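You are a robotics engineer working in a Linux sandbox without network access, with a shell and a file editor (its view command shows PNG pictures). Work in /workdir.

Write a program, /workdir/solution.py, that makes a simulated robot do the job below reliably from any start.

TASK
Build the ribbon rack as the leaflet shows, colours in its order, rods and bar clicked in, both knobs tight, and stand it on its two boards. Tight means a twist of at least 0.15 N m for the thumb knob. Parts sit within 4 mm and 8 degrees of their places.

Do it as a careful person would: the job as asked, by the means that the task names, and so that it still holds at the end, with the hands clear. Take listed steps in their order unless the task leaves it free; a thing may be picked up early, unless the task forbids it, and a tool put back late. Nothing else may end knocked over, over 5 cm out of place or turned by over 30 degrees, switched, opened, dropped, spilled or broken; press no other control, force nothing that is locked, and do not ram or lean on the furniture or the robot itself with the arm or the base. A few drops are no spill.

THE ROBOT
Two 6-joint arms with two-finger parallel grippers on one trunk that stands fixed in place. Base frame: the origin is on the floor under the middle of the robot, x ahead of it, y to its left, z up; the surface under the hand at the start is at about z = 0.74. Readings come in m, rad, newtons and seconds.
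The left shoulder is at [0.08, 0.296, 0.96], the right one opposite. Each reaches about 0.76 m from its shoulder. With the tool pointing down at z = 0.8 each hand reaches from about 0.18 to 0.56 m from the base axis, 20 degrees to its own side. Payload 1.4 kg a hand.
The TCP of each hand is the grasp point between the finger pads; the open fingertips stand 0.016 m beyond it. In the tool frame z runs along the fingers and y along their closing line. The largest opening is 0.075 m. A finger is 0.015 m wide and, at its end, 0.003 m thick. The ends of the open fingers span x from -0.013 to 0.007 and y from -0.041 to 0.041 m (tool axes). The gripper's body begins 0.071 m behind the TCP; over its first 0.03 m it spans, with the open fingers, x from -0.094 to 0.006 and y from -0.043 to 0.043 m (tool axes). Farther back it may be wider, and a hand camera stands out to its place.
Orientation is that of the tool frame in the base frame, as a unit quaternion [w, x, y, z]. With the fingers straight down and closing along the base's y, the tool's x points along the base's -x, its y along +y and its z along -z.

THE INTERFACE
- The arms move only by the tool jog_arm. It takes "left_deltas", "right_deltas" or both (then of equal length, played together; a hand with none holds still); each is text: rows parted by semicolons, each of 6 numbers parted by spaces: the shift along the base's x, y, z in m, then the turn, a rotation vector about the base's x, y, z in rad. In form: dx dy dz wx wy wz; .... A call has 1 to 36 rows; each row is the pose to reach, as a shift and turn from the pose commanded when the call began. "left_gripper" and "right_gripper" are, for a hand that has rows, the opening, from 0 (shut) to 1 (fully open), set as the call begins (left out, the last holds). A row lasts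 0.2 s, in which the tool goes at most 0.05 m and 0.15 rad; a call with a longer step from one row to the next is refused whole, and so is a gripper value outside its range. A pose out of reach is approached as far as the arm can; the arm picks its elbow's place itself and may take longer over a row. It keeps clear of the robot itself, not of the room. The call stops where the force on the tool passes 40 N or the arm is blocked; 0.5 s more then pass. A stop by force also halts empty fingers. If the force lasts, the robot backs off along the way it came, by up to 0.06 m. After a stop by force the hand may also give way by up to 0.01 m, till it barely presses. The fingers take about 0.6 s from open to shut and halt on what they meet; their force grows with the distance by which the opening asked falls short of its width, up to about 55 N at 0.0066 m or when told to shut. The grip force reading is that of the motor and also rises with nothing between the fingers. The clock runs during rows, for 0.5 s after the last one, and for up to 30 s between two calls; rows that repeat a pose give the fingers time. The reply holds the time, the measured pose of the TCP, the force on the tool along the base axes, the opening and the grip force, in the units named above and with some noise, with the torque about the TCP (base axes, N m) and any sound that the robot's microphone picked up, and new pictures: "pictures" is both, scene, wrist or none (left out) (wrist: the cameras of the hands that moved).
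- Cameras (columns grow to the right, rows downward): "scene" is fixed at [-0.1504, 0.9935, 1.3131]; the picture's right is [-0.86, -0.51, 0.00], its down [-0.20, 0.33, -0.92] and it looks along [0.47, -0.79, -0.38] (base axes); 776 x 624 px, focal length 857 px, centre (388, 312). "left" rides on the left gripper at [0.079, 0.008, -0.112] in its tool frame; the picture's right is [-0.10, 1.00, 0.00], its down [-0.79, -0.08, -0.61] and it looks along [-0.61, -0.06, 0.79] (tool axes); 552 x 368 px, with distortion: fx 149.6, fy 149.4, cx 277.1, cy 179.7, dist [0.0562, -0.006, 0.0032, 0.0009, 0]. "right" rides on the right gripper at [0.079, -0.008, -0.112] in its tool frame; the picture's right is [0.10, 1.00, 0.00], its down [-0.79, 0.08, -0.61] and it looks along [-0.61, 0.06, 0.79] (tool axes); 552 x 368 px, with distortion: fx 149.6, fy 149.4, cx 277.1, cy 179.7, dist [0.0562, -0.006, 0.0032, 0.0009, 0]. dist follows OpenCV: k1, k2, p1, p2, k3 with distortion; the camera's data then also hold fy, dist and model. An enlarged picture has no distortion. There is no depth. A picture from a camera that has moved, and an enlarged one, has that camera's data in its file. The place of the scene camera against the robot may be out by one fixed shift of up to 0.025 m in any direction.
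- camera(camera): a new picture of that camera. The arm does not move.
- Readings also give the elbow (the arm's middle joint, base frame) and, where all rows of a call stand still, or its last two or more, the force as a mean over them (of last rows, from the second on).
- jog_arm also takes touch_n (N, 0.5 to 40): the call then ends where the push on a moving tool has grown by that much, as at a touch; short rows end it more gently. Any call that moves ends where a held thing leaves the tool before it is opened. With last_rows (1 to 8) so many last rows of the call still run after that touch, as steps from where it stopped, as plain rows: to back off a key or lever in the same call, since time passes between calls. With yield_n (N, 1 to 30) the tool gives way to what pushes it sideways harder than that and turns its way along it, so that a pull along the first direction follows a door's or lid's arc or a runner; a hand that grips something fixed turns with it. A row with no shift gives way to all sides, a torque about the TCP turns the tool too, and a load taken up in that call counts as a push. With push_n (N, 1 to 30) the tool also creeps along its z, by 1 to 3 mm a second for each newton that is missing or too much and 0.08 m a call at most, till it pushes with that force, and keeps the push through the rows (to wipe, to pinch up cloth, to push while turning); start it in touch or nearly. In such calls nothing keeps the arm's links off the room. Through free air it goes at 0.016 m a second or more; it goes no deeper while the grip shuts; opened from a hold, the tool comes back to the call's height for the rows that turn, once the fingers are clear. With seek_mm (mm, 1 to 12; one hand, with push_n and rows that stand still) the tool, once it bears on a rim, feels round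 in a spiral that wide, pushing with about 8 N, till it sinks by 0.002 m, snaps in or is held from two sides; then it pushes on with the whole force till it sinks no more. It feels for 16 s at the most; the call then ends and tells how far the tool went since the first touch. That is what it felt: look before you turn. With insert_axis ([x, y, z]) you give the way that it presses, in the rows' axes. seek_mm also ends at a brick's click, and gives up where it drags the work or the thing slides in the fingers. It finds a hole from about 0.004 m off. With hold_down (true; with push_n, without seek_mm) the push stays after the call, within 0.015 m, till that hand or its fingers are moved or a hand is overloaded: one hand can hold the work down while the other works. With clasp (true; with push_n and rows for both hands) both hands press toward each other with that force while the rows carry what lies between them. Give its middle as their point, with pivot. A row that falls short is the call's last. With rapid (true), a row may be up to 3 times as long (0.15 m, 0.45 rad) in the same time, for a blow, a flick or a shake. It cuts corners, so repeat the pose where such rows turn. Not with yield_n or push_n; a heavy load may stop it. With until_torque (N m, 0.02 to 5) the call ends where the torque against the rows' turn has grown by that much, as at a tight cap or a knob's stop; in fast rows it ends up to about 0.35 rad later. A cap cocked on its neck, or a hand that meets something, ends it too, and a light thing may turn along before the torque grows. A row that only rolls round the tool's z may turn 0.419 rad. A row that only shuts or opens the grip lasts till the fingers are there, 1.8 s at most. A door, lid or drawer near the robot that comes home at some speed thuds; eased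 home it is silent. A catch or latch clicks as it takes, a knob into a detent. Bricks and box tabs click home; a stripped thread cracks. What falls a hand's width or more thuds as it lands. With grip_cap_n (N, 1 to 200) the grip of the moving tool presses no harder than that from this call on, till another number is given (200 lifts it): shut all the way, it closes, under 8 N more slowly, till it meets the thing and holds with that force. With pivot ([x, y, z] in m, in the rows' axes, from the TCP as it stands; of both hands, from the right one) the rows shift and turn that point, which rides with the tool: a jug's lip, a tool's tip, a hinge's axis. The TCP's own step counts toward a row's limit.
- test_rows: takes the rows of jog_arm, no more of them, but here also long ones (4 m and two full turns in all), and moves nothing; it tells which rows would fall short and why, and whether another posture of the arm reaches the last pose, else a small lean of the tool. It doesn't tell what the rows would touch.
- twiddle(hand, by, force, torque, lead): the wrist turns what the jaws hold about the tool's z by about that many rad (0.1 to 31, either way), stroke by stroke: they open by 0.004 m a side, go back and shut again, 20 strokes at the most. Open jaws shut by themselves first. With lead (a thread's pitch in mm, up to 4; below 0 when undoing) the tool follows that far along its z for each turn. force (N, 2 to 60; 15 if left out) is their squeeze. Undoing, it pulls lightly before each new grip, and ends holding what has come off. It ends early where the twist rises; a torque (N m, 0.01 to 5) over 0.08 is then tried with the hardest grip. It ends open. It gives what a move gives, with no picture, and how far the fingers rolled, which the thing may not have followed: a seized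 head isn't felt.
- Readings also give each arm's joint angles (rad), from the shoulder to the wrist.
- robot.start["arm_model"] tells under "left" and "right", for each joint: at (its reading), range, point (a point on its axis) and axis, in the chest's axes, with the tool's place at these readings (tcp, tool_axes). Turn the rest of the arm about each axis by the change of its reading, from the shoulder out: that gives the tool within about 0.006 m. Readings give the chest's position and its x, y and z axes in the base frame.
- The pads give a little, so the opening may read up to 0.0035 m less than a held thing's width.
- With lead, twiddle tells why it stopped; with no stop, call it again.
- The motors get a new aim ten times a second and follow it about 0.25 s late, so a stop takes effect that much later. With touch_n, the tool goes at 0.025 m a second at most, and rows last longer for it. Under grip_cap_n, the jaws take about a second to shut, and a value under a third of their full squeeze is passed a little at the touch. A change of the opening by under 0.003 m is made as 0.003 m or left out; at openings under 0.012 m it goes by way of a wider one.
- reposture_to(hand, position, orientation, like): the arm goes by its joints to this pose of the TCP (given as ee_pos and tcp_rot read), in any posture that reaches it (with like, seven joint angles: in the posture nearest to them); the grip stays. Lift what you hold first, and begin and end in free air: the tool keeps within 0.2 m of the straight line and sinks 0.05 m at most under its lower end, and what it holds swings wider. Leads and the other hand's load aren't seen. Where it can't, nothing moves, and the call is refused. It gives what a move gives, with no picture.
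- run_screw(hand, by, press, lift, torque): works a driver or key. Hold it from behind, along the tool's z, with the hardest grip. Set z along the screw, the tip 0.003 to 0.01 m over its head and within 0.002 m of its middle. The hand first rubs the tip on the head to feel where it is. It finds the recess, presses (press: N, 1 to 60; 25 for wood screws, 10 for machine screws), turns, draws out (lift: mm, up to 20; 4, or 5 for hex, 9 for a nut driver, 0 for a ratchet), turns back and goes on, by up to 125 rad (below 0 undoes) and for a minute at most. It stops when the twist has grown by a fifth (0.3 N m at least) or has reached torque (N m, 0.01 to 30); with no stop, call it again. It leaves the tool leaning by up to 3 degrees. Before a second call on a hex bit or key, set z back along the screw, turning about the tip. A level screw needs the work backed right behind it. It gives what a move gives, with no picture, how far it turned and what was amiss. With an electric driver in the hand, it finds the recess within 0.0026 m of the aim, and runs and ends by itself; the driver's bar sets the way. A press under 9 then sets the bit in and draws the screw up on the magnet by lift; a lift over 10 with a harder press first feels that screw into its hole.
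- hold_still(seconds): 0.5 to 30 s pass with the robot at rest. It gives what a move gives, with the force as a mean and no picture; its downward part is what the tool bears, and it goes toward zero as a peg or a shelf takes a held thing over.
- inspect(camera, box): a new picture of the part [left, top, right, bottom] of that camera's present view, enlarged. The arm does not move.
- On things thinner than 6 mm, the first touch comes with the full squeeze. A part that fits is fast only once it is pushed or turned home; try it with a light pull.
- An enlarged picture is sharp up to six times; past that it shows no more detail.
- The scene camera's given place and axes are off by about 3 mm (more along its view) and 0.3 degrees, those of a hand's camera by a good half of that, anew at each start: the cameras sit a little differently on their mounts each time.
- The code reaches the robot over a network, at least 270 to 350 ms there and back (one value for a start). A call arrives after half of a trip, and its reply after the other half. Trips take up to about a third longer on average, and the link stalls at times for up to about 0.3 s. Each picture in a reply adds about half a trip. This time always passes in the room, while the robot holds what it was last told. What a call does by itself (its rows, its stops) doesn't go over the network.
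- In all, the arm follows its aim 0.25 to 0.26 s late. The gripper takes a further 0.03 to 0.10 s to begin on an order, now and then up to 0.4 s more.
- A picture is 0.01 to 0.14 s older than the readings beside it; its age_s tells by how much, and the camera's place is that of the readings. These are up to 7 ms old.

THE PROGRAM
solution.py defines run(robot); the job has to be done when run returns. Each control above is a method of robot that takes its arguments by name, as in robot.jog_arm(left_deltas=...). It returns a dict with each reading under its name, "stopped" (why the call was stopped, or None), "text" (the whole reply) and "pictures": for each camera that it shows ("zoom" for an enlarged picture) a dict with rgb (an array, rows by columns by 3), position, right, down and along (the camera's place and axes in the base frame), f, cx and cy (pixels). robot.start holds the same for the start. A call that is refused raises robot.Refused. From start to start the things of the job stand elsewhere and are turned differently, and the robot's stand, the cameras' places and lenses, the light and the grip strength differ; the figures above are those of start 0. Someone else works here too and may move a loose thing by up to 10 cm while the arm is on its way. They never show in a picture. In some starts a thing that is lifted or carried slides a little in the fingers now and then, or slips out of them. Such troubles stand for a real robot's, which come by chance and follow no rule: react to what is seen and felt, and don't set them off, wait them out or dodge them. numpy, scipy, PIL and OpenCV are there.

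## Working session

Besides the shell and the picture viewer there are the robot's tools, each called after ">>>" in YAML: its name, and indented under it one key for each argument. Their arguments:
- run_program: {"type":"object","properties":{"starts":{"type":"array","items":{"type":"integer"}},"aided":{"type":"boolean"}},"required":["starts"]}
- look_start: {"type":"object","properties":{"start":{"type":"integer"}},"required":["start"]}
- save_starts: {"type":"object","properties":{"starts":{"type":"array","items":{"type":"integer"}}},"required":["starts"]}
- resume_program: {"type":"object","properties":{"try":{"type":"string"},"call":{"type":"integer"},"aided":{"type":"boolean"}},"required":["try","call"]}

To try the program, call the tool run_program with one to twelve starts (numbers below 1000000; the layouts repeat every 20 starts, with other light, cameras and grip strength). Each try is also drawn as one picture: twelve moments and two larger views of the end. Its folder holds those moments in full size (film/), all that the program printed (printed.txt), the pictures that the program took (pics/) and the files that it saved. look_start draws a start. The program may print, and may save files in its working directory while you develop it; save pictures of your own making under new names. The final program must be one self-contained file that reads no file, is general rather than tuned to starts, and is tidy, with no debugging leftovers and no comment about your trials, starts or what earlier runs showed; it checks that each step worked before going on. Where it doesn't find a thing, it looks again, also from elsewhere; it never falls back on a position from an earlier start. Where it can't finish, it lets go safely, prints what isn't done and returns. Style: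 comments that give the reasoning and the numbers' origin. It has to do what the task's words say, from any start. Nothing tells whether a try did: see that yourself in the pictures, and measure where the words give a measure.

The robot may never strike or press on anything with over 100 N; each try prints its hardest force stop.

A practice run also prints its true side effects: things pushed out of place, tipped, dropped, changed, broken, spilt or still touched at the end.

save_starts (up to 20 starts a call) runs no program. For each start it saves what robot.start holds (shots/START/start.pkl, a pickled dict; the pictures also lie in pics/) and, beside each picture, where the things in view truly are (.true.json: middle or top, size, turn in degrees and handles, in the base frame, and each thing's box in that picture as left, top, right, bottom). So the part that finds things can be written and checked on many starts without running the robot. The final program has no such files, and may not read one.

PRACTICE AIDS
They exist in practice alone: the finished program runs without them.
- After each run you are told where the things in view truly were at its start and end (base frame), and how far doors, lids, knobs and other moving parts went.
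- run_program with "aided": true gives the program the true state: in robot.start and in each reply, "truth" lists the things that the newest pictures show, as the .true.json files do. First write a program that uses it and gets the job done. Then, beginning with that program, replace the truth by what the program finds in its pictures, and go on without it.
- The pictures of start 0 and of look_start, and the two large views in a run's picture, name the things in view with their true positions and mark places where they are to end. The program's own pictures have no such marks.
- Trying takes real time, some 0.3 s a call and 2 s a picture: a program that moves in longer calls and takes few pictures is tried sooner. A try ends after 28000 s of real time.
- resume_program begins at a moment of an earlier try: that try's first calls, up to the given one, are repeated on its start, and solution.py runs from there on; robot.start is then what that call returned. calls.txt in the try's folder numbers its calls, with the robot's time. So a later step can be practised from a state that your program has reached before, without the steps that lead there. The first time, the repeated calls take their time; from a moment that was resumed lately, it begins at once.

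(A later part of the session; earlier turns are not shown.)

```bash
cd /workdir && cat src/a_head.py; cat ed.py build.py
```

```text
"""Builds the ribbon rack and stands it up.

The arms' readings are off by degrees and millimetres, while the fits allow about one millimetre. So every part is
matched edge by edge in enlarged pictures of the hand cameras, and one Kalman filter learns from these matches where
the parts are, how they lie in the fingers and how each arm's readings err.
"""
from contextlib import contextmanager, suppress
from functools import partial
from itertools import groupby, islice

import cv2
import numpy as np
from scipy.linalg import block_diag
from scipy.ndimage import gaussian_filter1d, map_coordinates
from scipy.spatial import ConvexHull
from scipy.spatial.transform import Rotation

MM = 0.001
DEG = np.pi / 180
UP = np.array([0.0, 0.0, 1.0])
TABLE = 0.74            # given; an error in it is taken up by the arms' estimated offsets
TRAY = TABLE + 4 * MM   # floor of both trays


class Mishap(Exception):
    """Something is not as it should be, so the present step has to be begun again."""


class Trouble(Exception):
    """A step could not be done, even after trying again."""


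# ---------------------------------------------------------------------------------------------------------------------
# Poses are 4 x 4 matrices. A twist is a small shift and turn (6 numbers) along the base axes.

def turn(vector):
    return Rotation.from_rotvec(vector).as_matrix()


def turn_of(matrix):
    return Rotation.from_matrix(matrix).as_rotvec()


def pose(position=(0, 0, 0), axes=None):
    result = np.eye(4)
    result[:3, 3] = position
    if axes is not None:
        result[:3, :3] = axes
    return result


def inverse(frame):
    return pose(-frame[:3, :3].T @ frame[:3, 3], frame[:3, :3].T)


def put(frame, points):
    return np.asarray(points) @ frame[:3, :3].T + frame[:3, 3]


def nudged(frame, twist):
    return pose(frame[:3, 3] + twist[:3], turn(twist[3:]) @ frame[:3, :3])


def shifted(frame, shift):
    return pose(frame[:3, 3] + shift, frame[:3, :3])


def swivelled(frame, point, vector):
    """A frame turned about an axis through a point."""
    return pose(point, turn(vector)) @ pose(np.negative(point)) @ frame


def twist_between(start, end):
    return np.r_[end[:3, 3] - start[:3, 3], turn_of(end[:3, :3] @ start[:3, :3].T)]


def steps(start, end, stride):
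    """Poses on the straight way from one to the other, at most `stride` and 0.12 rad apart."""
    leg = twist_between(start, end)
    count = int(np.ceil(max(np.linalg.norm(leg[:3]) / stride, np.linalg.norm(leg[3:]) / 0.12, 1)))
    return [nudged(start, leg * (step + 1) / count) for step in range(count)]


def lever(offset):
    """Matrix that restates a twist for a point that lies `offset` away."""
    result = np.eye(6)
    result[:3, 3:] = np.cross(np.eye(3), offset).T
    return result


def squared_up(matrix):
    """Nearest true rotation to a matrix of rounded axes."""
    left, _, right = np.linalg.svd(matrix)
    return left @ right


def unit(vectors):
    return vectors / np.maximum(np.linalg.norm(vectors, axis=-1, keepdims=True), 1e-12)


def wrapped(angle):
    return (angle + np.pi) % (2 * np.pi) - np.pi


def yaw_of(direction):
    return np.arctan2(direction[1], direction[0])


def angle_between(a, b):
    return np.arctan2(np.linalg.norm(np.cross(a, b)), np.dot(a, b))


def swing(start, end):
    """Shortest rotation that takes one direction to another."""
    return turn(unit(np.cross(start, end)) * angle_between(start, end))


def tool_axes(yaw, pitch=0.0):
    """Fingers down, camera looking toward `yaw`; `pitch` leans the fingertips that way."""
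    return turn(yaw * UP) @ turn([0, -pitch, 0]) @ np.diag([-1.0, 1.0, -1.0])


def doubt(across, along, tilt, spin):
    """Standard deviations of a pose in its own axes: mm across and along its z, degrees across and about its z."""
    return np.array([across * MM, across * MM, along * MM, tilt * DEG, tilt * DEG, spin * DEG])


def sub(f,a,b,count=1):
    f='/workdir/src/'+f.removesuffix('.py')+'.py' if '/' not in f else f
    s=open(f).read(); assert s.count(a)==count,(f,a,s.count(a)); open(f,'w').write(s.replace(a,b))
def cut(f,start,end,new):
    f='/workdir/src/'+f.removesuffix('.py')+'.py' if '/' not in f else f
    s=open(f).read(); assert s.count(start)==1,(f,start,s.count(start)); i=s.index(start); j=len(s) if end is None else s.index(end,i); open(f,'w').write(s[:i]+new+s[j:])
import sys,glob,re
# usage: build.py final | dev [extra files...]
mode=sys.argv[1]; files=sorted(glob.glob('src/[a-h]_*.py'))
if mode=='dev': files+=sys.argv[2:]+['src/z_dev.py']
s='\n\n'.join(open(f).read().rstrip('\n')+'\n' for f in files)
if mode=='final': s=''.join(l for l in s.splitlines(True) if not re.match(r'\s*(dbg|checkpoint)\(',l))
open('solution.py','w').write(s); compile(s,'solution.py','exec'); print(len(s.splitlines()),'lines')
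```

```bash
cd /workdir && ls; ls -d */039* 2>/dev/null | head -20; for d in $(ls -d */039*); do echo "== $d"; cat $d/printed.txt; done
```

```text
build.py
dv.py
ed.py
ev.sh
mont.py
old
pics
replay.py
runs
shots
solution.py
src
src_024
src_028
src_033
src_034
src_038
src_039
start0
tr.sh
w
runs/039_start102
runs/039_start103
runs/039_start104
runs/039_start105
runs/039_start107
runs/039_start109
runs/039_start110
runs/039_start111
runs/039_start115
runs/039_start117
runs/039_start118
runs/039_start121
== runs/039_start102
The rack is built and stands on its boards.
== runs/039_start103
The rack is built and stands on its boards.
== runs/039_start104
The rack is built and stands on its boards.
== runs/039_start105
The rack is built and stands on its boards.
== runs/039_start107
The rack is built and stands on its boards.
== runs/039_start109
The rack is built and stands on its boards.
== runs/039_start110
The rack is built and stands on its boards.
== runs/039_start111
The rack is built and stands on its boards.
== runs/039_start115
While clicking the guide bar into the bar hole: the guide bar did not find its hole.
While clicking the guide bar into the bar hole: the guide bar did not click in.
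While clicking the guide bar into the bar hole: the teal board is not where it was.
While clicking the guide bar into the bar hole: the guide bar lies oddly in the fingers.
While clicking the guide bar into the bar hole: the guide bar lies oddly in the fingers.
While clicking the guide bar into the bar hole: the guide bar lies oddly in the fingers.
While clicking the guide bar into the bar hole: the guide bar lies oddly in the fingers.
While screwing a knob onto the middle rod: the knob is not in the fingers.
The rack is built and stands on its boards.
== runs/039_start117
The rack is built and stands on its boards.
== runs/039_start118
While laying the teal board: the teal board is not in the fingers.
The rack is built and stands on its boards.
== runs/039_start121
The rack is built and stands on its boards.
```

```bash
cd /workdir && cat src/b_belief.py src/d_vision.py
```

```text
# ---------------------------------------------------------------------------------------------------------------------
# What is known, and how well.

class Belief:
    """Kalman filter over the errors of all its members, which keep their own best estimates."""

    def __init__(self):
        self.cov = np.zeros((0, 0))
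        self.members = []

    def enrol(self, member, sigma):
        """Makes room for a member's errors, and tells where."""
        self.cov = block_diag(self.cov, np.diag(np.square(sigma)))
        self.members.append(member)
        return slice(len(self.cov) - len(sigma), len(self.cov))

    def learn(self, observe):
        """Takes in a measurement. `observe` gives, at the present estimates, how the errors move the measured
        quantity, the measurement's inverse covariance, and that times what the estimates miss. First corrections are
        too large for one straight step, so it is repeated."""
        total = np.zeros(len(self.cov))
        for _ in range(3):
            sway, weight, pull = observe()
            spread = self.cov @ sway.T
            gain = spread @ np.linalg.inv(np.eye(len(pull)) + weight @ sway @ spread)
            step = gain @ (pull + weight @ sway @ total) - total
            total += step
            for member in self.members:
                member.correct(step[member.slot])
        self.cov -= gain @ weight @ spread.T
        self.cov = (self.cov + self.cov.T) / 2


class Frame:
    """An uncertain pose that rides on a parent: an arm, another frame, or the table (None)."""

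    def __init__(self, belief, parent=None, local=None, sigma=np.zeros(6)):
        self.belief = belief
        self.parent = parent
        self.local = pose() if local is None else local
        self.slot = belief.enrol(self, sigma)

    @property
    def pose(self):
        return self.local if self.parent is None else self.parent.pose @ self.local

    @property
    def position(self):
        return self.pose[:3, 3]

    @property
    def axis(self):
        return self.pose[:3, 2]

    def sway(self, point):
        """How the filter's errors move this frame, as a twist at `point`."""
        result = np.zeros((6, len(self.belief.cov))) if self.parent is None else self.parent.sway(point)
        here = self.pose
        result[:, self.slot] += lever(point - here[:3, 3]) @ np.kron(np.eye(2), here[:3, :3])
        return result

    def correct(self, step):
        self.local = self.local @ pose(step[:3], turn(step[3:]))

    def loosen(self, sigma):
        """It may have moved by about this much since it was last seen."""
        self.belief.cov[self.slot, self.slot] += np.diag(np.square(sigma))

    def assume(self, parent, local, sigma):
        """Forgets the estimate and starts from this one."""
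        self.parent, self.local = parent, local
        self.belief.cov[self.slot, :] = 0
        self.belief.cov[:, self.slot] = 0
        self.loosen(sigma)

    @contextmanager
    def supposed(self, place):
        """For planning: as if it lay at this place on the table."""
        parent, local, self.parent, self.local = self.parent, self.local, None, place
        yield
        self.parent, self.local = parent, local

    def attach(self, parent):
        """Rides on another parent from now on; what is known of its pose carries over."""
        here = self.pose
        sway = self.sway(here[:3, 3])
        if parent is not None:
            sway -= parent.sway(here[:3, 3])
        change = np.eye(len(self.belief.cov))
        change[self.slot] = np.kron(np.eye(2), here[:3, :3].T) @ sway
        self.belief.cov = change @ self.belief.cov @ change.T
        self.parent, self.local = parent, here if parent is None else inverse(parent.pose) @ here


# ---------------------------------------------------------------------------------------------------------------------
# Pictures, and matching parts in them.

def soft(value, limit, width):
    """A soft test of value > limit."""
    return np.clip((value - limit) / width + 0.5, 0, 1)


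def sample(image, pixels):
    """Values between the pixels; a pixel's middle lies at half coordinates."""
    return map_coordinates(image, [pixels[..., 1] - 0.5, pixels[..., 0] - 0.5], order=1, mode="nearest")


def white_balance(rgb):
    """Gains that make the table grey: it is the bright, nearly colourless area in the picture's upper half."""
    upper = rgb[:len(rgb) // 2].reshape(-1, 3).astype(np.float32)
    bright = upper.max(axis=1)
    table = (bright > np.percentile(bright, 60)) & (upper.min(axis=1) > 0.7 * bright)
    white = np.median(upper[table], axis=0) if table.any() else np.ones(3)
    return (white.mean() / white).astype(np.float32)


class Lens:
    """Maps points in a camera's own axes to pixels and back."""

    def __init__(self, data):
        self.focal = np.array([data["f"], data.get("fy", data["f"])])
        self.centre = np.array([data["cx"], data["cy"]])
        self.distortion = np.array(data.get("dist", np.zeros(5)), float)
        self.size = np.array(data["rgb"].shape[1::-1])

    def distort(self, flat):
        k1, k2, p1, p2, k3 = self.distortion
        x, y = flat[..., 0], flat[..., 1]
        r2 = x * x + y * y
        bulge = 1 + np.minimum(r2, 5) * (k1 + np.minimum(r2, 5) * (k2 + np.minimum(r2, 5) * k3))
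        return np.stack([x * bulge + 2 * p1 * x * y + p2 * (r2 + 2 * x * x),
                         y * bulge + p1 * (r2 + 2 * y * y) + 2 * p2 * x * y], axis=-1)

    def project(self, points):
        return self.distort(points[..., :2] / np.maximum(points[..., 2:], 1e-3)) * self.focal + self.centre

    def rays(self, pixels):
        target = (np.asarray(pixels, float) - self.centre) / self.focal
        flat = target.copy()
        for _ in range(8):
            flat += 0.9 * (target - self.distort(flat))
        return np.concatenate([flat, np.ones(flat.shape[:-1] + (1,))], axis=-1)


class Picture:
    """One picture of a hand's camera. It is valid until that arm moves."""

    def __init__(self, data, camera, gains):
        self.lens, self.camera = Lens(data), camera
        self.rgb = data["rgb"].astype(np.float32) * gains
        self.hsv = cv2.cvtColor(cv2.GaussianBlur(self.rgb, (0, 0), 0.8) / 255, cv2.COLOR_RGB2HSV)
        self.white = np.percentile(self.hsv[..., 2], 90)
        self.cache = {}

    def project(self, points):
        return self.lens.project(put(inverse(self.camera.pose), points))

    def on_level(self, pixels, height):
        """Where the pixels' rays meet a level plane (far away for rays that do not)."""
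        rays = self.lens.rays(pixels) @ self.camera.pose[:3, :3].T
        eye = self.camera.position
        return eye + rays * ((height - eye[2]) / np.minimum(rays[..., 2:], -1e-3))

    def paint(self, name, lenient=False):
        """How well each pixel fits a paint, from 0 to 1. The lenient test is for a part whose place is known. In a
        hand's shadow all is very dark, so that black is only what is darker than its neighbours, and the bluish room
        light shifts a pale hue by up to 25 degrees; the glossy teal looks half as strong at a grazing angle."""
        if (name, lenient) not in self.cache:
            hue, saturation, value = np.moveaxis(self.hsv, 2, 0)
            value = value / self.white
            if name in ("black", "finger"):
                limit = 0.4
                if lenient and name == "black":
                    limit = np.minimum(limit, 1.5 * cv2.erode(value, np.ones((17, 17))) + 0.07)
                fit = soft(limit, value, 0.35 * limit)
            elif name == "metal":
                # In an overview: a thin streak, lighter or darker than what is round it.
                closed, opened = (cv2.morphologyEx(value, way, np.ones((5, 5)))
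                                  for way in (cv2.MORPH_CLOSE, cv2.MORPH_OPEN))
                fit = soft(closed - opened, 0.06, 0.02)
            else:
                (middle, tolerance, least), darkest = PAINTS[name], 0.16
                if lenient:
                    tolerance += 18 if name == "pink" else 8
                    least, darkest = least / 2 if name == "teal" else least, 0.04
                off = np.abs((hue - middle + 180) % 360 - 180)
                fit = soft(tolerance, off, 6) * soft(saturation, least, 0.1) * soft(value, darkest, 0.05)
            self.cache[name, lenient] = fit
        return self.cache[name, lenient]

    def grain(self, blur):
        """Edge strength by direction (xx, xy, yy), capped so that faint edges count nearly as much as bold ones."""
        if blur not in self.cache:
            smooth = cv2.GaussianBlur(self.rgb, (0, 0), 1.2)
            dx, dy = (cv2.Sobel(smooth, -1, a, b, scale=0.125) for a, b in ((1, 0), (0, 1)))
            tensor = np.stack([(dx * dx).sum(2), (dx * dy).sum(2), (dy * dy).sum(2)], axis=2)
            tensor /= tensor[..., :1] + tensor[..., 2:] + 16
            self.cache[blur] = cv2.GaussianBlur(tensor, (0, 0), blur)
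        return self.cache[blur]

    def painted(self, points, inside, outside):
        """How well the pixels on both sides of edges fit their paint. Bare metal may look like anything but wood."""
        result = np.ones(inside.shape[:-1])
        for name in set(points["paint"]):
            these = points["paint"] == name
            if name == "metal":
                result[these] -= 0.9 * sample(self.paint("wood"), inside[these])
            else:
                fit, border = self.paint(name, lenient=True), points["border"][these, None]
                result[these] = sample(fit, inside[these]) * (1 - 0.7 * border * sample(fit, outside[these]))
        return result


class Outline:
    """A part's visible edges in a picture, and how they move with a twist of the part."""

    SPACING = 4     # pixels between edge points; closer ones would tell nothing new

    def __init__(self, picture, part, others):
        eye, origin = picture.camera.position, part.position
        # What is fixed to the teal board is matched along with it, as the board itself comes to be mostly hidden.
        whole = [part] + [other for other in others if other.parent is part and other.kind in ("rod", "board")]
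        points = np.concatenate([piece.edges(eye) for piece in whole])
        pixels = picture.project(points["at"])
        keep = np.all((pixels > 4) & (pixels < picture.lens.size - 4), axis=1)
        points, pixels = points[keep], pixels[keep]
        cells = np.c_[np.floor(pixels / self.SPACING), points["border"]]
        keep = np.sort(np.unique(cells, axis=0, return_index=True)[1])
        points = points[keep]
        # A part's own pieces are shrunk and the sight lines ended early, so that an edge does not hide itself.
        short = points["at"] + 2.5 * MM * unit(eye - points["at"])
        hidden = np.zeros(len(points), bool)
        for other in {*whole, *others}:
            hidden |= other.hides(eye, short, (-0.2 if other in whole else 0.6) * MM)
        points = points[~hidden]
        pixels, step = picture.project(points["at"]), 0.1 * MM
        by_shift = np.stack([picture.project(points["at"] + step * e) - pixels for e in np.eye(3)], axis=2) / step
        by_turn = np.cross((points["at"] - origin)[:, None, :], by_shift)
        along = unit(np.einsum("nij,nj->ni", by_shift, points["along"]))
        normals = np.c_[along[:, 1], -along[:, 0]]
        normals *= np.sign(np.einsum("ni,nij,nj->n", normals, by_shift, points["out"]))[:, None]
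        # Two edges that run side by side a few pixels apart would be mistaken for each other.
        across, lengthwise = (np.abs(axes @ pixels.T - (axes * pixels).sum(axis=1)[:, None])
                              for axes in (normals, along))
        parallel = np.abs(normals @ normals.T) > 0.97
        keep = ~(parallel & (across > 0.8) & (across < 3.5) & (lengthwise < self.SPACING)).any(axis=1)
        self.points, self.pixels, self.normals = points[keep], pixels[keep], normals[keep]
        self.motion = np.concatenate([by_shift, by_turn], axis=2)[keep]
        self.slopes = np.einsum("ni,nij->nj", self.normals, self.motion)
        # Points along a long side all say the same; those on ends, corners and holes are worth more. An edge between
        # two faces of one paint shows only in some light, and bare metal mirrors what is round it.
        worth = (parallel & (across < 4))[keep].sum(axis=1) ** -0.6
        worth *= np.where(self.points["border"], 1, 0.2) * np.where(self.points["paint"] == "metal", 0.5, 1)
        self.worth = worth / max(worth.sum(), 1e-9)

    def rate(self, picture, twists, blur):
        """A rough score for each of many twists."""
        few = np.searchsorted(np.cumsum(self.worth), (np.arange(100) + 0.5) / 100)
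        normals = self.normals[few, None]
        pixels = self.pixels[few, None] + np.einsum("nij,mj->nmi", self.motion[few], twists)
        column, row = np.moveaxis(np.clip(pixels, 0, picture.lens.size - 1).astype(int), 2, 0)
        tensor = picture.grain(blur)[row, column]
        x, y = normals[..., 0], normals[..., 1]
        across = tensor[..., 0] * x * x + 2 * tensor[..., 1] * x * y + tensor[..., 2] * y * y
        gap = (1.5 + blur / 2) * normals
        return (across * (0.1 + picture.painted(self.points[few], pixels - gap, pixels + gap))).mean(axis=0)

    def roughly(self, picture, spread):
        """The best twist within a covariance, by sampling ever more closely round the best samples."""
        random = np.random.default_rng(0)
        values, vectors = np.linalg.eigh(spread)
        root = vectors * np.sqrt(np.maximum(values, 0))
        reach = np.sqrt(np.mean(np.square(self.slopes @ root).sum(axis=1)))
        best, scale = np.zeros((1, 6)), 1.3
        while True:
            blur = int(np.clip(reach * scale / 4, 1, 6))
            trials = best[random.integers(len(best), size=500)] + scale * random.normal(size=(500, 6))
            trials = np.r_[best, trials]
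            scores = self.rate(picture, trials @ root.T, blur) * np.exp(-np.square(trials).sum(axis=1) / 150)
            best, scale = trials[np.argsort(-scores)[:8]], scale / 2.2
            if reach * scale < 0.7:
                return root @ best[0]

    def measure(self, picture, window):
        """For each point: how far off along its normal the edge really is, and how sure that is."""
        steps = np.arange(-window - 4, window + 4.1, 0.5)
        normals = self.normals[:, None]
        line = self.pixels[:, None] + steps[None, :, None] * normals
        sideways = normals[..., ::-1] * [1, -1]
        profile = np.stack([sum(sample(picture.rgb[..., c], line + k * sideways) for k in (-1, 0, 1)) / 3
                            for c in range(3)], axis=2)
        slope = 2 * np.linalg.norm(gaussian_filter1d(profile, 1.6, axis=1, order=1), axis=2)
        peak = (slope >= np.roll(slope, 1, axis=1)) & (slope > np.roll(slope, -1, axis=1)) & (np.abs(steps) <= window)
        sure = peak * soft(slope, 3, 4) * picture.painted(self.points, line - 2.5 * normals, line + 2.5 * normals)
        pick = (sure * np.sqrt(slope) * np.exp(-np.square(steps / window))).argmax(axis=1)
        pick = np.clip(pick, 5, len(steps) - 6)
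        rows = np.arange(len(pick))
        # The lens blurs light, not the picture's gamma-coded values: the edge is the middle of the step in light.
        light = (profile[rows[:, None], pick[:, None] + np.arange(-5, 6)] / 255) ** 2.2
        rise = np.maximum(np.einsum("nsc,nc->ns", np.diff(light, axis=1), light[:, -1] - light[:, 0]), 0) ** 2
        middle = rise @ (np.arange(10) - 4.5) / np.maximum(rise.sum(axis=1), 1e-20) / 2
        return steps[pick] + middle, sure[rows, pick]


class Match:
    """Fits one part in one picture, starting from the estimate. Nothing is changed until `accept`."""

    EDGE_NOISE = 0.35                           # pixels
    INDEPENDENT = 40                            # neighbouring points share their errors: count at most this many
    FLOOR = doubt(0.12, 0.12, 0.08, 0.08)       # the shapes and the lens are known no better

    def __init__(self, picture, part, others, search=None):
        self.part, self.camera, self.quality, self.count = part, picture.camera, 0.0, 0
        start, sway = part.local, self.sway()
        self.spread = sway @ part.belief.cov @ sway.T + np.diag(self.FLOOR ** 2)
        self.twist = np.zeros(6)
        spread = self.spread
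        if search is not None:
            spread = np.linalg.inv(np.linalg.inv(spread) + np.diag(search ** -2.0))
        base, carrier = part.pose, pose() if part.parent is None else part.parent.pose
        try:
            for window in (None, 5, 3, 2):
                part.local = inverse(carrier) @ nudged(base, self.twist)
                self.outline = Outline(picture, part, others)
                self.count = len(self.outline.points)
                if self.count < 10:
                    self.quality = 0.0
                    return
                if window is None:
                    self.twist = self.outline.roughly(picture, spread)
                else:
                    self.refine(picture, window)
        finally:
            part.local = start
        self.pose = nudged(base, self.twist)

    def refine(self, picture, window):
        rough = self.part.rough * np.linalg.norm(self.outline.slopes[:, :3], axis=1).max()
        offsets, sure = self.outline.measure(picture, window + rough)
        # A seventh unknown takes up how much wider or narrower the blur makes the whole part look.
        slopes = np.c_[self.outline.slopes, np.ones(self.count)]
        offsets = offsets + slopes[:, :6] @ self.twist
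        prior = np.zeros((7, 7))
        prior[:6, :6], prior[6, 6] = np.linalg.inv(self.spread), 0.25 ** -2
        solution = np.r_[self.twist, 0]
        for tolerance in np.geomspace(window, max(0.8, window / 3), 6) + 2 * rough:
            self.misses = offsets - slopes @ solution
            weights = sure / (1 + np.square(self.misses / tolerance)) ** 2
            weights *= min(1, self.INDEPENDENT / max(weights.sum(), 1e-9)) / (self.EDGE_NOISE + rough / 2) ** 2
            weight, pull = slopes.T @ (weights[:, None] * slopes), slopes.T @ (weights * offsets)
            solution = np.linalg.solve(weight + prior, pull)
        self.twist = solution[:6]
        share = weight[:6, 6] / (weight[6, 6] + prior[6, 6])
        self.weight, self.pull = weight[:6, :6] - np.outer(share, weight[6, :6]), pull[:6] - share * pull[6]
        self.hits = (sure > 0.25) & (np.abs(self.misses) < 1.2 + rough)
        self.quality = self.hits @ self.outline.worth
        self.surprise = np.sqrt(self.twist @ prior[:6, :6] @ self.twist)

    def sway(self):
        return self.part.sway(self.part.position) - self.camera.sway(self.part.position)

    def accept(self):
        # What was measured is the part's pose against the camera, so it moves along as the camera's is corrected.
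        damping = np.linalg.inv(np.eye(6) + self.weight @ np.diag(self.FLOOR ** 2))
        weight, slope = damping @ self.weight, damping @ (self.pull - self.weight @ self.twist)
        from_base = inverse(self.camera.pose)

        def observe():
            change = self.camera.pose @ from_base
            back = np.kron(np.eye(2), change[:3, :3].T)
            return back @ self.sway(), weight, slope + weight @ back @ twist_between(self.part.pose, change @ self.pose)

        self.part.belief.learn(observe)
```

```bash
cd /workdir && cat w/mf.py; head -c 300 runs/039_start115/calls.txt; echo; sed -n 60,230p runs/039_start115/calls.txt | cut -c1-170
```

```text
import sys,glob,cv2,numpy as np
r,k=sys.argv[1],int(sys.argv[2]); tiles=[]
for n in sys.argv[3:]:
    im=cv2.resize(cv2.imread(glob.glob(f'/workdir/runs/{r}/pics/{int(n):03d}_*.png')[0]),(552,368)); cv2.putText(im,n,(2,16),0,.6,(0,255,255),2); tiles.append(im)
tiles+=[tiles[0]*0]*(-len(tiles)%k)
cv2.imwrite('/workdir/w/m.png',np.vstack([np.hstack(tiles[i:i+k]) for i in range(0,len(tiles),k)]))
1 1.7 s jog_arm
2 2.1 s inspect
3 5.2 s jog_arm
4 5.5 s inspect
5 6.0 s camera
6 6.6 s inspect
7 7.4 s inspect
8 8.1 s inspect
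9 8.7 s inspect
10 9.3 s inspect
11 9.9 s inspect
12 10.5 s inspect
13 11.1 s inspect
14 11.8 s inspect
15 12.4 s inspect
16 13.1 s camera
17 13.6 s inspect
18 14.5 s inspec
60 119.1 s jog_arm
61 121.1 s jog_arm
62 121.5 s inspect
63 128.7 s jog_arm
64 129.1 s inspect
65 133.0 s jog_arm
66 139.3 s jog_arm
67 139.6 s inspect
68 143.5 s jog_arm
69 144.8 s jog_arm
70 147.0 s jog_arm
71 154.0 s jog_arm
72 154.3 s inspect
73 159.8 s jog_arm
74 160.2 s inspect
75 160.7 s inspect
76 161.4 s inspect
77 165.5 s jog_arm
78 165.9 s inspect
79 166.5 s inspect
80 170.4 s jog_arm
81 170.8 s inspect
82 174.7 s jog_arm
83 178.3 s jog_arm
84 182.0 s jog_arm
85 185.4 s jog_arm
86 187.1 s jog_arm
87 187.4 s inspect
88 191.2 s jog_arm
89 192.8 s jog_arm
90 193.2 s inspect
91 196.8 s jog_arm
92 198.4 s jog_arm
93 198.7 s inspect
94 202.2 s jog_arm
95 203.9 s jog_arm
96 204.2 s inspect
97 207.7 s jog_arm
98 209.3 s jog_arm
99 209.7 s inspect
100 213.4 s jog_arm
101 215.0 s jog_arm
102 215.4 s inspect
103 219.1 s jog_arm
104 220.7 s jog_arm
105 221.0 s inspect
106 224.6 s jog_arm
107 226.2 s jog_arm
108 226.5 s inspect
109 230.2 s jog_arm
110 231.9 s jog_arm
111 232.2 s inspect
112 236.0 s jog_arm
113 237.6 s jog_arm
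114 238.0 s inspect
115 241.7 s jog_arm
116 243.4 s jog_arm
117 243.7 s inspect
118 247.4 s jog_arm
119 249.2 s jog_arm
120 249.5 s inspect
121 253.1 s jog_arm
122 254.7 s jog_arm
123 255.1 s inspect
124 256.9 s jog_arm
125 259.0 s jog_arm
126 259.4 s inspect
127 259.9 s inspect
128 265.5 s jog_arm
129 265.8 s inspect
130 266.5 s inspect
131 267.1 s inspect
132 267.7 s inspect
133 268.3 s inspect
134 272.6 s jog_arm
135 276.3 s jog_arm
136 276.6 s inspect
137 277.2 s inspect
138 281.1 s jog_arm
139 284.7 s jog_arm
140 285.1 s inspect
141 289.1 s jog_arm
142 292.5 s jog_arm
143 294.2 s jog_arm
144 294.5 s inspect
145 298.0 s jog_arm
146 299.7 s jog_arm
147 300.1 s inspect
148 303.8 s jog_arm
149 305.4 s jog_arm
150 305.8 s inspect
151 309.5 s jog_arm
152 311.1 s jog_arm
153 311.4 s inspect
154 315.1 s jog_arm
155 316.8 s jog_arm
156 317.1 s inspect
157 320.6 s jog_arm
158 324.1 s jog_arm
159 328.5 s jog_arm
160 331.6 s jog_arm
161 334.6 s jog_arm
162 336.1 s jog_arm
163 344.1 s jog_arm
164 345.6 s jog_arm
165 348.1 s jog_arm
166 348.4 s inspect
167 353.6 s jog_arm
168 354.1 s inspect
169 354.7 s inspect
170 355.2 s inspect
171 355.8 s inspect
172 356.4 s inspect
173 357.0 s inspect
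174 357.7 s inspect
175 361.3 s jog_arm
176 366.0 s jog_arm
177 367.8 s jog_arm
178 368.9 s jog_arm
179 371.1 s jog_arm
180 376.9 s jog_arm
181 382.2 s jog_arm
182 382.5 s camera
183 383.1 s inspect
184 388.9 s jog_arm
185 394.4 s jog_arm
186 394.8 s camera
187 395.6 s inspect
188 401.9 s jog_arm
189 402.4 s camera
190 403.5 s inspect
191 405.9 s inspect
192 412.9 s jog_arm
193 413.3 s camera
194 414.2 s inspect
195 417.0 s inspect
196 419.4 s inspect
197 423.8 s inspect
198 432.9 s jog_arm
199 433.2 s inspect
200 442.5 s jog_arm
201 442.8 s inspect
202 446.8 s jog_arm
203 451.8 s jog_arm
204 452.2 s inspect
205 456.1 s jog_arm
206 457.3 s jog_arm
207 459.6 s jog_arm
208 459.9 s inspect
209 460.5 s inspect
210 461.1 s inspect
211 461.8 s inspect
212 462.4 s inspect
213 463.1 s inspect
214 463.7 s inspect
215 464.4 s inspect
216 472.9 s jog_arm
217 474.9 s jog_arm
218 475.2 s inspect
219 475.8 s inspect
220 479.4 s jog_arm
221 488.0 s jog_arm
222 489.7 s jog_arm
223 491.0 s jog_arm
224 493.2 s jog_arm
225 498.5 s jog_arm
226 498.9 s camera
227 499.8 s inspect
228 502.4 s inspect
229 510.6 s jog_arm
230 515.5 s jog_arm
```

```bash
cd /workdir && cat src/e_arm.py
```

```text
# ---------------------------------------------------------------------------------------------------------------------
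# The arms.

OPENING = 75 * MM
PAD_GIVE = 1.2 * MM     # the opening reads this much less than a held part's width


class Block:
    """A convex piece of a hand. It hides things and can bump into them."""

    def __init__(self, corners):
        self.corners = np.asarray(corners, float)
        hull = ConvexHull(self.corners)
        self.planes = np.unique(hull.equations.round(9), axis=0)
        self.skin = (np.random.default_rng(0).dirichlet([0.4] * 3, 24) @ self.corners[hull.simplices]).reshape(-1, 3)

    def edges(self, eye):
        return np.zeros(0, EDGE)

    def distance(self, points):
        """From the nearest of these points; below zero if one is inside. Round corners it comes out a little short."""
        return (points @ self.planes[:, :3].T + self.planes[:, 3]).max(axis=1).min(initial=1.0)


def taper(*sections):
    """A block through rectangles (z, x from, x to, y from, y to) in mm, in tool axes."""
    return Block([np.array([x, y, z]) * MM for z, x0, x1, y0, y1 in sections for x in (x0, x1) for y in (y0, y1)])


# A finger on the +y or -y side, from its pad outward. Its shape is traced from the hand's own pictures.
FINGERS = {side: [taper((16, -6, 7, 0, 3 * side), (-14, -28, 7, 0, 8.5 * side)),
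                  taper((-14, -28, 7, 0, 8.5 * side), (-62, -75, 7, 0, 33 * side))] for side in (1, -1)}


def finger_trace(side):
    """The edges of an open fingertip that its camera sees against the table."""
    lines = []
    for start, end, out in (((6.6, 3.35, 9.8), (6.6, 7.45, -13), (0, 1, 0)),
                            ((4.4, 0, 15.2), (-3, 0, 15.2), (0, 0, 1))):
        start, end = np.array([start, end]) * [1, side, 1] * MM
        points = np.linspace(start, end, 24)
        lines.append(edges(points + [0, side * OPENING / 2, 0], unit(end - start), np.multiply(out, [1, side, 1]),
                           "finger"))
    return Marking(np.concatenate(lines))


def camera_pose(data):
    return pose(data["position"], squared_up(np.c_[data["right"], data["down"], data["along"]]))


# The rest of a hand: the palm with the fingers' rails, the wrist with its motor, and the camera.
BODY = [taper((-62, -94, 6, -75, 75), (-101, -94, 6, -75, 75)),
        taper((-101, -80, -6, -37, 37), (-190, -125, -6, -37, 37), (-270, -85, -6, -37, 37)),
        taper((-97, 64, 96, -22, 22), (-132, 64, 100, -22, 22))]
# The plate that the arms stand on overhangs the table's edge.
PLATE = Block([[x, y, z] for x in (-0.3, 0.16) for y in (-0.5, 0.5) for z in (0.80, 0.857)])


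class Arm:
    """One arm: what it reads, how those readings err, and its moves. All poses given to it are true poses."""

    JOINTS = [0, 1, 3, 4, 5, 6]         # the third of the seven readings is no real joint
    # The errors: each joint's zero, the shoulder's place, the sag of the four loaded joints, and a rest that changes
    # from move to move.
    ZEROS, SHOULDER, SAG, REST = slice(0, 6), slice(6, 12), slice(12, 16), slice(16, 22)
    DRIFT = doubt(0.8, 0.8, 0.2, 0.2)
    STIFFNESS = np.array([80, 80, 80, 10, 10, 10])      # N m per rad, from the force read against the lag
    PLAY = doubt(0.4, 0.2, 0.06, 0.08)      # the gears' play, at each move

    def __init__(self, robot, belief, side):
        self.robot, self.belief, self.side = robot, belief, side
        self.sign = 1 if side == "left" else -1     # the right arm is the left one's mirror image
        model, chest = robot.start["arm_model"][side], np.array(robot.start["chest position"])
        self.zero, self.limits, self.points, axes = (np.array(model[key], float)[self.JOINTS]
                                                     for key in ("at", "range", "point", "axis"))
        self.points, self.axes = self.points + chest, unit(axes)
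        self.tool = pose(model["tcp"] + chest, squared_up(np.array(model["tool_axes"]).T))
        self.errors = np.zeros(22)
        self.slot = belief.enrol(self, np.r_[[2.2 * DEG] * 6, doubt(5, 5, 0.6, 0.6), [0.6 * DEG] * 4, self.DRIFT])
        self.fingers = [Part(belief, "hand", "finger", FINGERS[sign], "black") for sign in (1, -1)]
        self.body = Part(belief, "hand", "palm", BODY[:2], "black")
        self.tips = Part(belief, "hand", "fingertips", [finger_trace(1), finger_trace(-1)], "black")
        for part in self.fingers + [self.body, self.tips]:
            part.parent = self
        self.angles, self.shots = self.zero, 1
        self.read(robot.start)
        self.command, self.droop = self.reading, np.zeros(6)
        data = robot.start["pictures"][side]
        self.mount = inverse(self.reading) @ camera_pose(data)
        self.camera = Frame(belief, self, self.mount, doubt(1.5, 3, 0.2, 0.2))
        self.lens, self.gains = Lens(data), white_balance(data["rgb"])

    def read(self, reply):
        w, x, y, z = reply[self.side + "_tcp_rot"]
        self.reading = pose(reply[self.side + "_ee_pos"], Rotation.from_quat([x, y, z, w]).as_matrix())
        self.width = reply[self.side + "_gripper_width"]
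        self.force = np.array(reply[self.side + "_wrist_force"])
        self.torque = np.array(reply[self.side + "_torque"])
        angles = np.array(reply[self.side + "_joint angles"])[self.JOINTS]
        # The changing rest is forgotten as the joints move on, over about a quarter of a radian.
        moved = np.linalg.norm(angles - self.angles)
        kept = np.exp(-moved / 0.25)
        rest = slice(self.slot.start + self.REST.start, self.slot.stop)
        self.errors[self.REST] *= kept
        self.belief.cov[rest, :] *= kept
        self.belief.cov[:, rest] *= kept
        fresh = self.DRIFT ** 2 * (1 - kept ** 2) + self.PLAY ** 2 * min(1, moved / 0.005)
        self.belief.cov[rest, rest] += np.diag(fresh)
        self.angles = angles
        for finger, sign in zip(self.fingers, (1, -1)):
            finger.local = pose([0, sign * self.width / 2, 0])
        self.correct(0)

    def correct(self, step):
        self.errors += step
        self.pose, self.by_error = self.truly(self.reading, self.angles)

    def sway(self, point):
        result = np.zeros((6, len(self.belief.cov)))
        result[:, self.slot] = lever(point - self.pose[:3, 3]) @ self.by_error
        return result

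    def kinematics(self, angles):
        """The tool's pose at these joint angles, and its twist for each joint."""
        chain, axes, points = pose(), [], []
        for axis, point, spin in zip(self.axes, self.points, turn(self.axes * (angles - self.zero)[:, None])):
            axes.append(chain[:3, :3] @ axis)
            points.append(put(chain, point))
            chain = chain @ pose(point - spin @ point, spin)
        tool = chain @ self.tool
        return tool, np.c_[np.cross(axes, tool[:3, 3] - points), axes].T

    def solve(self, reading):
        """Joint angles for a reading, and by how much the arm is too short for it. The first joint turns the plane in
        which the next three work; the axes of the last two meet in that plane, at the hub."""
        foot, shoulder, elbow, wrist = self.points[:4]
        hub = self.points[5] + self.axes[5] * np.dot(self.points[4] - self.points[5], self.axes[5])
        upper, fore, last = np.linalg.norm([elbow - shoulder, wrist - elbow, hub - wrist], axis=1)
        kink = self.zero[2] - angle_between(elbow - shoulder, wrist - elbow)
        hub = put(reading @ inverse(self.tool), hub)
        bearing = yaw_of(hub - foot)
        axes = turn(-bearing * UP) @ reading[:3, :3]
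        dip = np.pi / 2 + wrapped(np.arctan2(axes[0, 2], axes[2, 2]) - np.pi / 2)
        out = np.linalg.norm((hub - foot)[:2]) - np.linalg.norm((shoulder - foot)[:2]) - last * np.sin(dip)
        rise = hub[2] - shoulder[2] - last * np.cos(dip)
        bend = np.arccos(np.clip((out ** 2 + rise ** 2 - upper ** 2 - fore ** 2) / (2 * upper * fore), -1, 1))
        lean = np.arctan2(out, rise) - np.arctan2(fore * np.sin(bend), upper + fore * np.cos(bend))
        angles = [-self.sign * bearing, lean, bend + kink, dip - lean - bend - kink, np.arccos(-self.sign * axes[1, 2]),
                  self.sign * np.arctan2(-axes[1, 0], axes[1, 1])]
        return np.array(angles), max(0, np.hypot(out, rise) - upper - fore)

    def truly(self, reading, angles):
        """The true pose behind a reading, and its twist for each of the errors."""
        nominal, jacobian = self.kinematics(angles)
        load = jacobian[2, 1:5] / 0.3       # the lever of the hand's weight on each joint, in units of 0.3 m
        bent, jacobian = self.kinematics(angles + self.errors[self.ZEROS] + np.r_[0, self.errors[self.SAG] * load, 0])
        tool = bent @ inverse(nominal) @ reading
        from_shoulder = lever(tool[:3, 3] - self.points[0])
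        tool = nudged(tool, from_shoulder @ self.errors[self.SHOULDER] + self.errors[self.REST])
        return tool, np.c_[jacobian, from_shoulder, jacobian[:, 1:5] * load, np.eye(6)]

    def reading_for(self, target, rounds=3):
        reading = target
        for _ in range(rounds):
            reading = nudged(reading, twist_between(self.truly(reading, self.solve(reading)[0])[0], target))
        return reading

    def leeway(self, target):
        """How far (rad) the joints stay from their limits at this pose; below zero if it is out of reach. A nearly
        straight elbow counts as a limit, as small corrections would need large swings of it."""
        angles, short = self.solve(self.reading_for(target, rounds=1))
        spare = min((angles - self.limits[:, 0]).min(), (self.limits[:, 1] - angles).min(), angles[2] - 0.5)
        return spare - short / (50 * MM)

    def lookout(self, ahead=0.30, out=0.22):
        """A pose from which the camera has a wide view of the table."""
        return pose([ahead, out * self.sign, 0.99], tool_axes(0, 12 * DEG))

    def order(self, control, **arguments):
        reply = getattr(self.robot, control)(**arguments)
        self.read(reply)
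        if reply["stopped"]:
            self.command, self.droop = self.reading, np.zeros(6)
        return reply

    def jog(self, commands, opening=None, **options):
        """Plays commanded poses, one to a row. The reply's text is that of all the calls this takes."""
        if opening is not None:
            options[self.side + "_gripper"] = float(np.clip(opening / OPENING, 0, 1))
        text = ""
        for first in range(0, len(commands), 36):
            rows = commands[first:first + 36]
            options[self.side + "_deltas"] = ";".join(
                " ".join(f"{value:.5f}" for value in twist_between(self.command, row)) for row in rows)
            self.command = rows[-1]
            reply = self.order("jog_arm", **options)
            text += reply["text"]
            if reply["stopped"]:
                break
        return {**reply, "text": text}

    def wobble(self, rows, sizes):
        """Rows with a to and fro of all joints (sizes in mrad) laid over them. Dry friction holds a joint up to
        7 mrad off its aim; a wobble that dies away leaves it within about one."""
        shake = self.kinematics(self.solve(rows[-1])[0])[1] @ np.array([0.6, 1, -1, 0.8, 0.8, 0.8]) / 1000
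        return [nudged(row, shake * size * (-1) ** count) for count, (row, size) in enumerate(zip(rows, sizes))]

    def command_for(self, target):
        return nudged(self.reading_for(target), self.droop)

    def move(self, *targets, stride=30 * MM, exact=False, **options):
        """Goes through true poses. An exact move is for free air only."""
        rows = [self.command]
        for target in targets:
            # The arm trails its aim, so it would cut a corner where the aim did not wait.
            rows += rows[-1:] * (len(rows) > 1) + steps(rows[-1], self.command_for(target), stride)
        end = rows[-1:]
        if exact:
            rows += end * 2 + self.wobble(end * 8, np.linspace(10, 3, 8))
        reply = self.jog(rows[1:] + end * 3, **options)
        if exact and not reply["stopped"]:
            # Part of what is missing is friction, which will be different next time.
            self.droop += 0.6 * (twist_between(self.reading, self.command) - self.droop)
        return reply

    def settle(self, target, within, **options):
        """Exact moves until the tool is near enough."""
        for _ in range(4):
            miss = twist_between(self.pose, target)
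            if np.linalg.norm(miss[:2]) < within and abs(miss[2]) < 1.5 * MM:
                break
            if self.move(target, exact=True, **options)["stopped"]:
                break

    def creep(self, target, **options):
        """A slow move that wobbles all the way, so that it keeps to its line and finds a chamfer."""
        rows = steps(self.command, self.command_for(target), 2 * MM)
        rows = self.wobble(rows + rows[-1:] * 6, [8] * len(rows) + [8, 7, 6, 5, 4, 3]) + rows[-1:] * 2
        return self.jog(rows, **options)

    def pressing(self, newtons, reading):
        """The command that pushes straight down on what the tool touches at this reading. The joints are springs, so
        each is aimed as far beyond its place as its share of the load needs. Aiming the tool straight into the work
        would also push sideways, by about a third."""
        angles = self.solve(reading)[0]
        torques = -newtons * self.truly(reading, angles)[1][2, self.ZEROS]
        beyond = self.kinematics(angles + torques / self.STIFFNESS)[0] @ inverse(self.kinematics(angles)[0])
        return nudged(beyond @ reading, self.droop)

    def press(self, newtons):
        """Pushes straight down; 0 lets off."""
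        rows = steps(self.command, self.pressing(newtons, self.reading), 4 * MM)
        return self.jog(rows + rows[-1:] * 3)

    def grip(self, opening, **options):
        return self.jog([self.command], opening, **options)

    def picture(self, points=None, margin=10):
        """A picture enlarged on these points (sharp up to six times), or the whole view."""
        for _ in range(4):
            if points is None:
                data = self.robot.camera(camera=self.side)["pictures"][self.side]
            else:
                data = self.robot.inspect(camera=self.side, box=self.box(points, margin))["pictures"]["zoom"]
            # A picture is a little older than the camera's place that comes with it, so the arm has to be at rest.
            mount = inverse(self.reading) @ camera_pose(data)
            if np.linalg.norm(mount[:3, 3] - self.mount[:3, 3]) < 1.5 * MM:
                break
            self.order("hold_still", seconds=0.7)
        self.shots += 1
        self.mount = nudged(self.mount, twist_between(self.mount, mount) / self.shots)
        self.reading = camera_pose(data) @ inverse(self.mount)
        self.correct(0)
        return Picture(data, self.camera, self.gains)

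    def box(self, points, margin):
        size = self.lens.size
        pixels = np.clip(self.lens.project(put(inverse(self.camera.pose), points)), 0, size)
        low, high = pixels.min(axis=0) - margin, pixels.max(axis=0) + margin
        half = size / 2 * np.clip(((high - low) / size).max(), 1 / 6, 0.9)
        middle = np.clip((low + high) / 2, half, size - half)
        return [int(round(value)) for value in np.r_[middle - half, middle + half]]
```

```bash
cd /workdir && ls runs/039_start115/pics | sed -n 40,200p | tr '\n' ' ' | cut -c1-2500
```

```text
021_zoom.png 022_zoom.json 022_zoom.png 024_zoom.json 024_zoom.png 025_zoom.json 025_zoom.png 026_zoom.json 026_zoom.png 027_zoom.json 027_zoom.png 032_zoom.json 032_zoom.png 036_zoom.json 036_zoom.png 041_zoom.json 041_zoom.png 042_zoom.json 042_zoom.png 045_zoom.json 045_zoom.png 053_zoom.json 053_zoom.png 059_zoom.json 059_zoom.png 063_zoom.json 063_zoom.png 067_zoom.json 067_zoom.png 071_zoom.json 071_zoom.png 079_zoom.json 079_zoom.png 082_zoom.json 082_zoom.png 086_zoom.json 086_zoom.png 092_zoom.json 092_zoom.png 095_zoom.json 095_zoom.png 096_zoom.json 096_zoom.png 097_zoom.json 097_zoom.png 099_zoom.json 099_zoom.png 100_zoom.json 100_zoom.png 103_zoom.json 103_zoom.png 110_zoom.json 110_zoom.png 114_zoom.json 114_zoom.png 117_zoom.json 117_zoom.png 121_zoom.json 121_zoom.png 124_zoom.json 124_zoom.png 128_zoom.json 128_zoom.png 131_zoom.json 131_zoom.png 134_zoom.json 134_zoom.png 138_zoom.json 138_zoom.png 141_zoom.json 141_zoom.png 145_zoom.json 145_zoom.png 148_zoom.json 148_zoom.png 152_zoom.json 152_zoom.png 155_zoom.json 155_zoom.png 156_zoom.json 156_zoom.png 158_zoom.json 158_zoom.png 159_zoom.json 159_zoom.png 160_zoom.json 160_zoom.png 161_zoom.json 161_zoom.png 162_zoom.json 162_zoom.png 166_zoom.json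 166_zoom.png 167_zoom.json 167_zoom.png 171_zoom.json 171_zoom.png 175_zoom.json 175_zoom.png 178_zoom.json 178_zoom.png 182_zoom.json 182_zoom.png 185_zoom.json 185_zoom.png 189_zoom.json 189_zoom.png 200_zoom.json 200_zoom.png 203_zoom.json 203_zoom.png 204_zoom.json 204_zoom.png 205_zoom.json 205_zoom.png 206_zoom.json 206_zoom.png 207_zoom.json 207_zoom.png 208_zoom.json 208_zoom.png 209_zoom.json 209_zoom.png 218_left.json 218_left.png 219_zoom.json 219_zoom.png 222_right.json 222_right.png 223_zoom.json 223_zoom.png 226_left.json 226_left.png 227_zoom.json 227_zoom.png 228_zoom.json 228_zoom.png 230_right.json 230_right.png 231_zoom.json 231_zoom.png 232_zoom.json 232_zoom.png 233_zoom.json 233_zoom.png 234_zoom.json 234_zoom.png 237_zoom.json 237_zoom.png 239_zoom.json 239_zoom.png 243_zoom.json 243_zoom.png 247_zoom.json 247_zoom.png 248_zoom.json 248_zoom.png 249_zoom.json 249_zoom.png 250_zoom.json 250_zoom.png 
```

```bash
cd /workdir && python w/mf.py 039_start115 3 92 96 99 103 110 114 155 158 161 162 166 167
```

```text
(no output)
```

View /workdir/w/m.png

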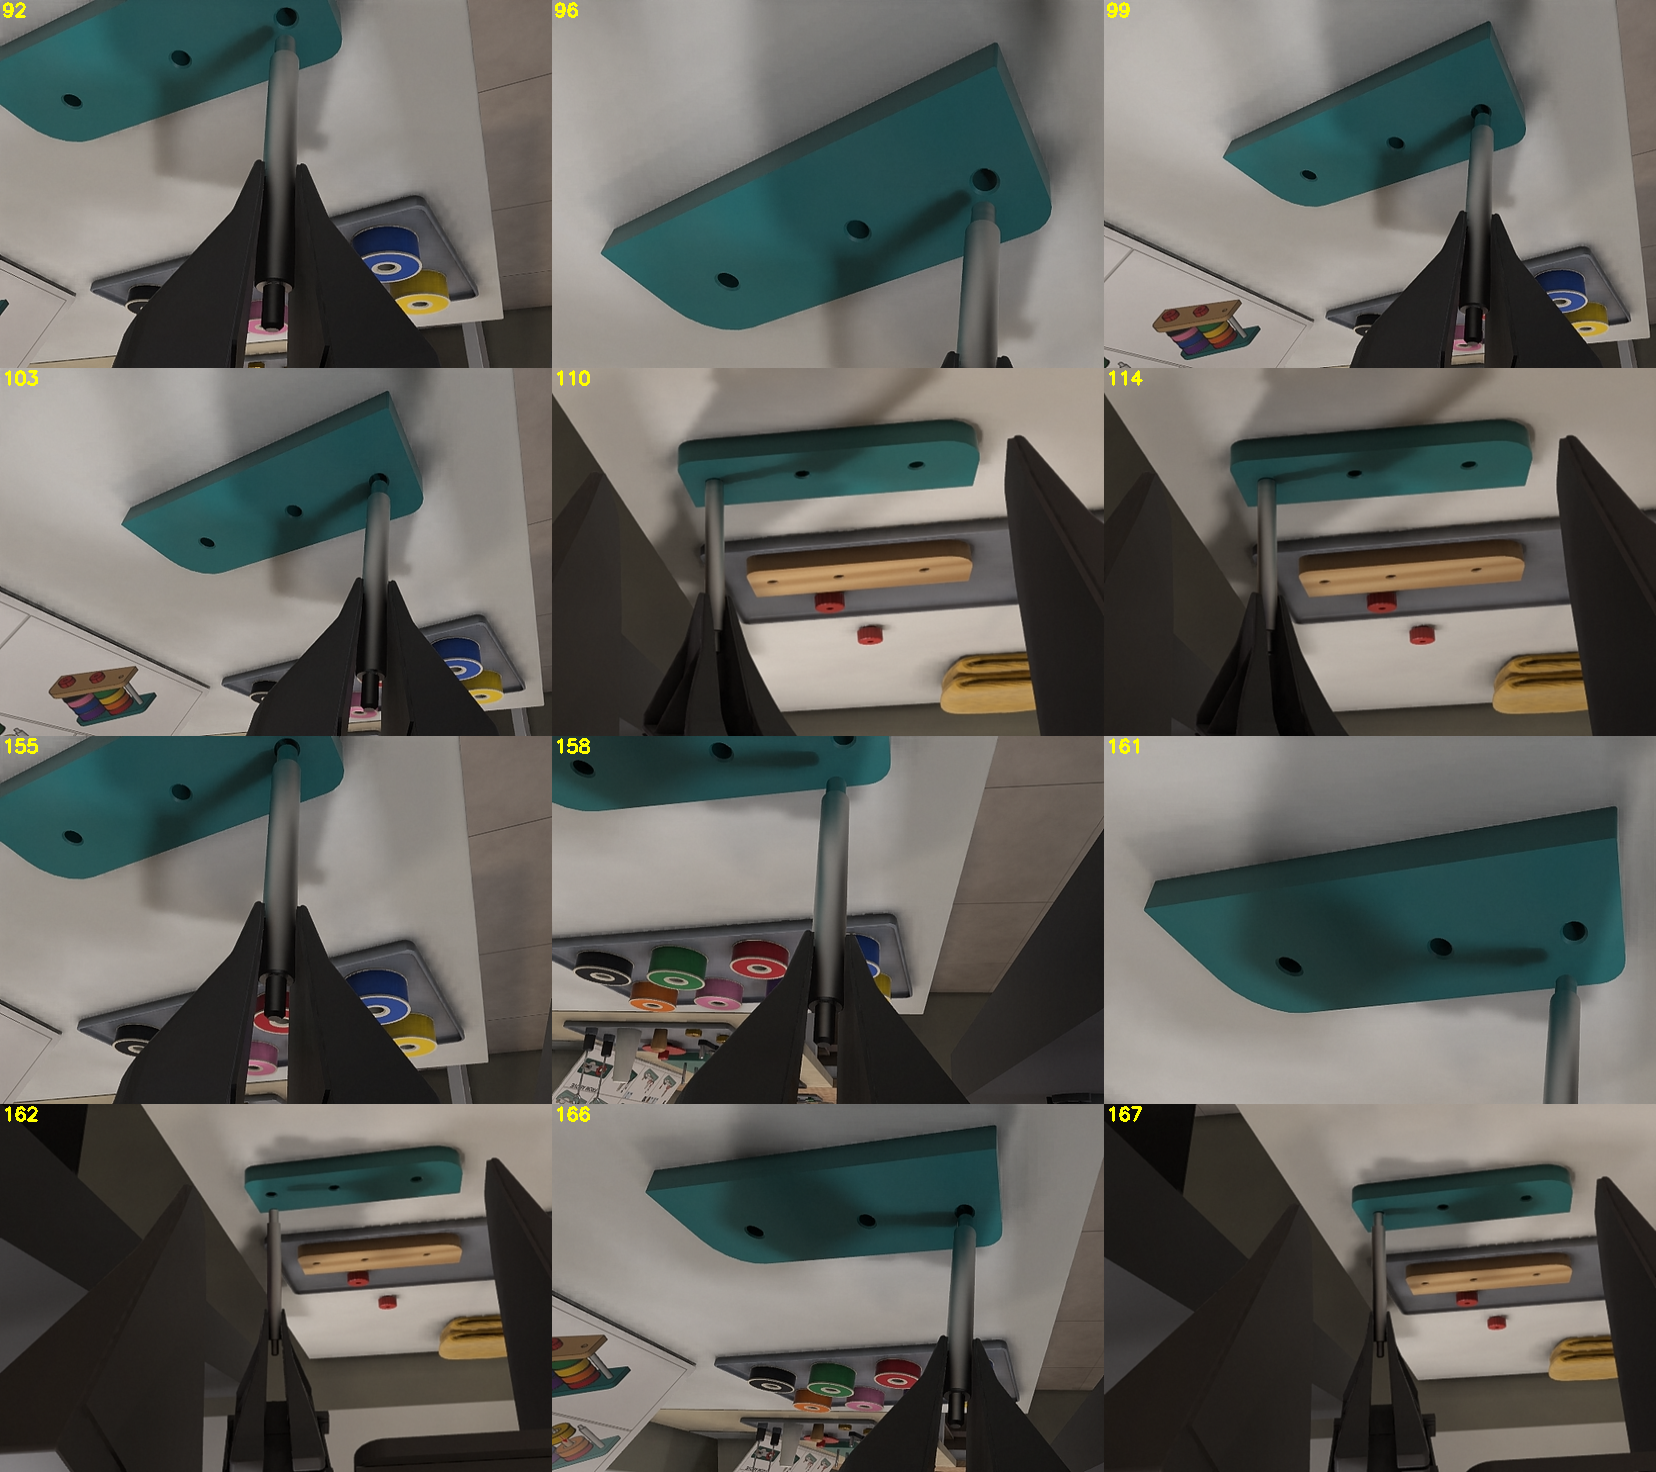

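```bash
cd /workdir && python w/mf.py 039_start115 3 171 175 178 182 185 189 200 203 204
```

```text
(no output)
```

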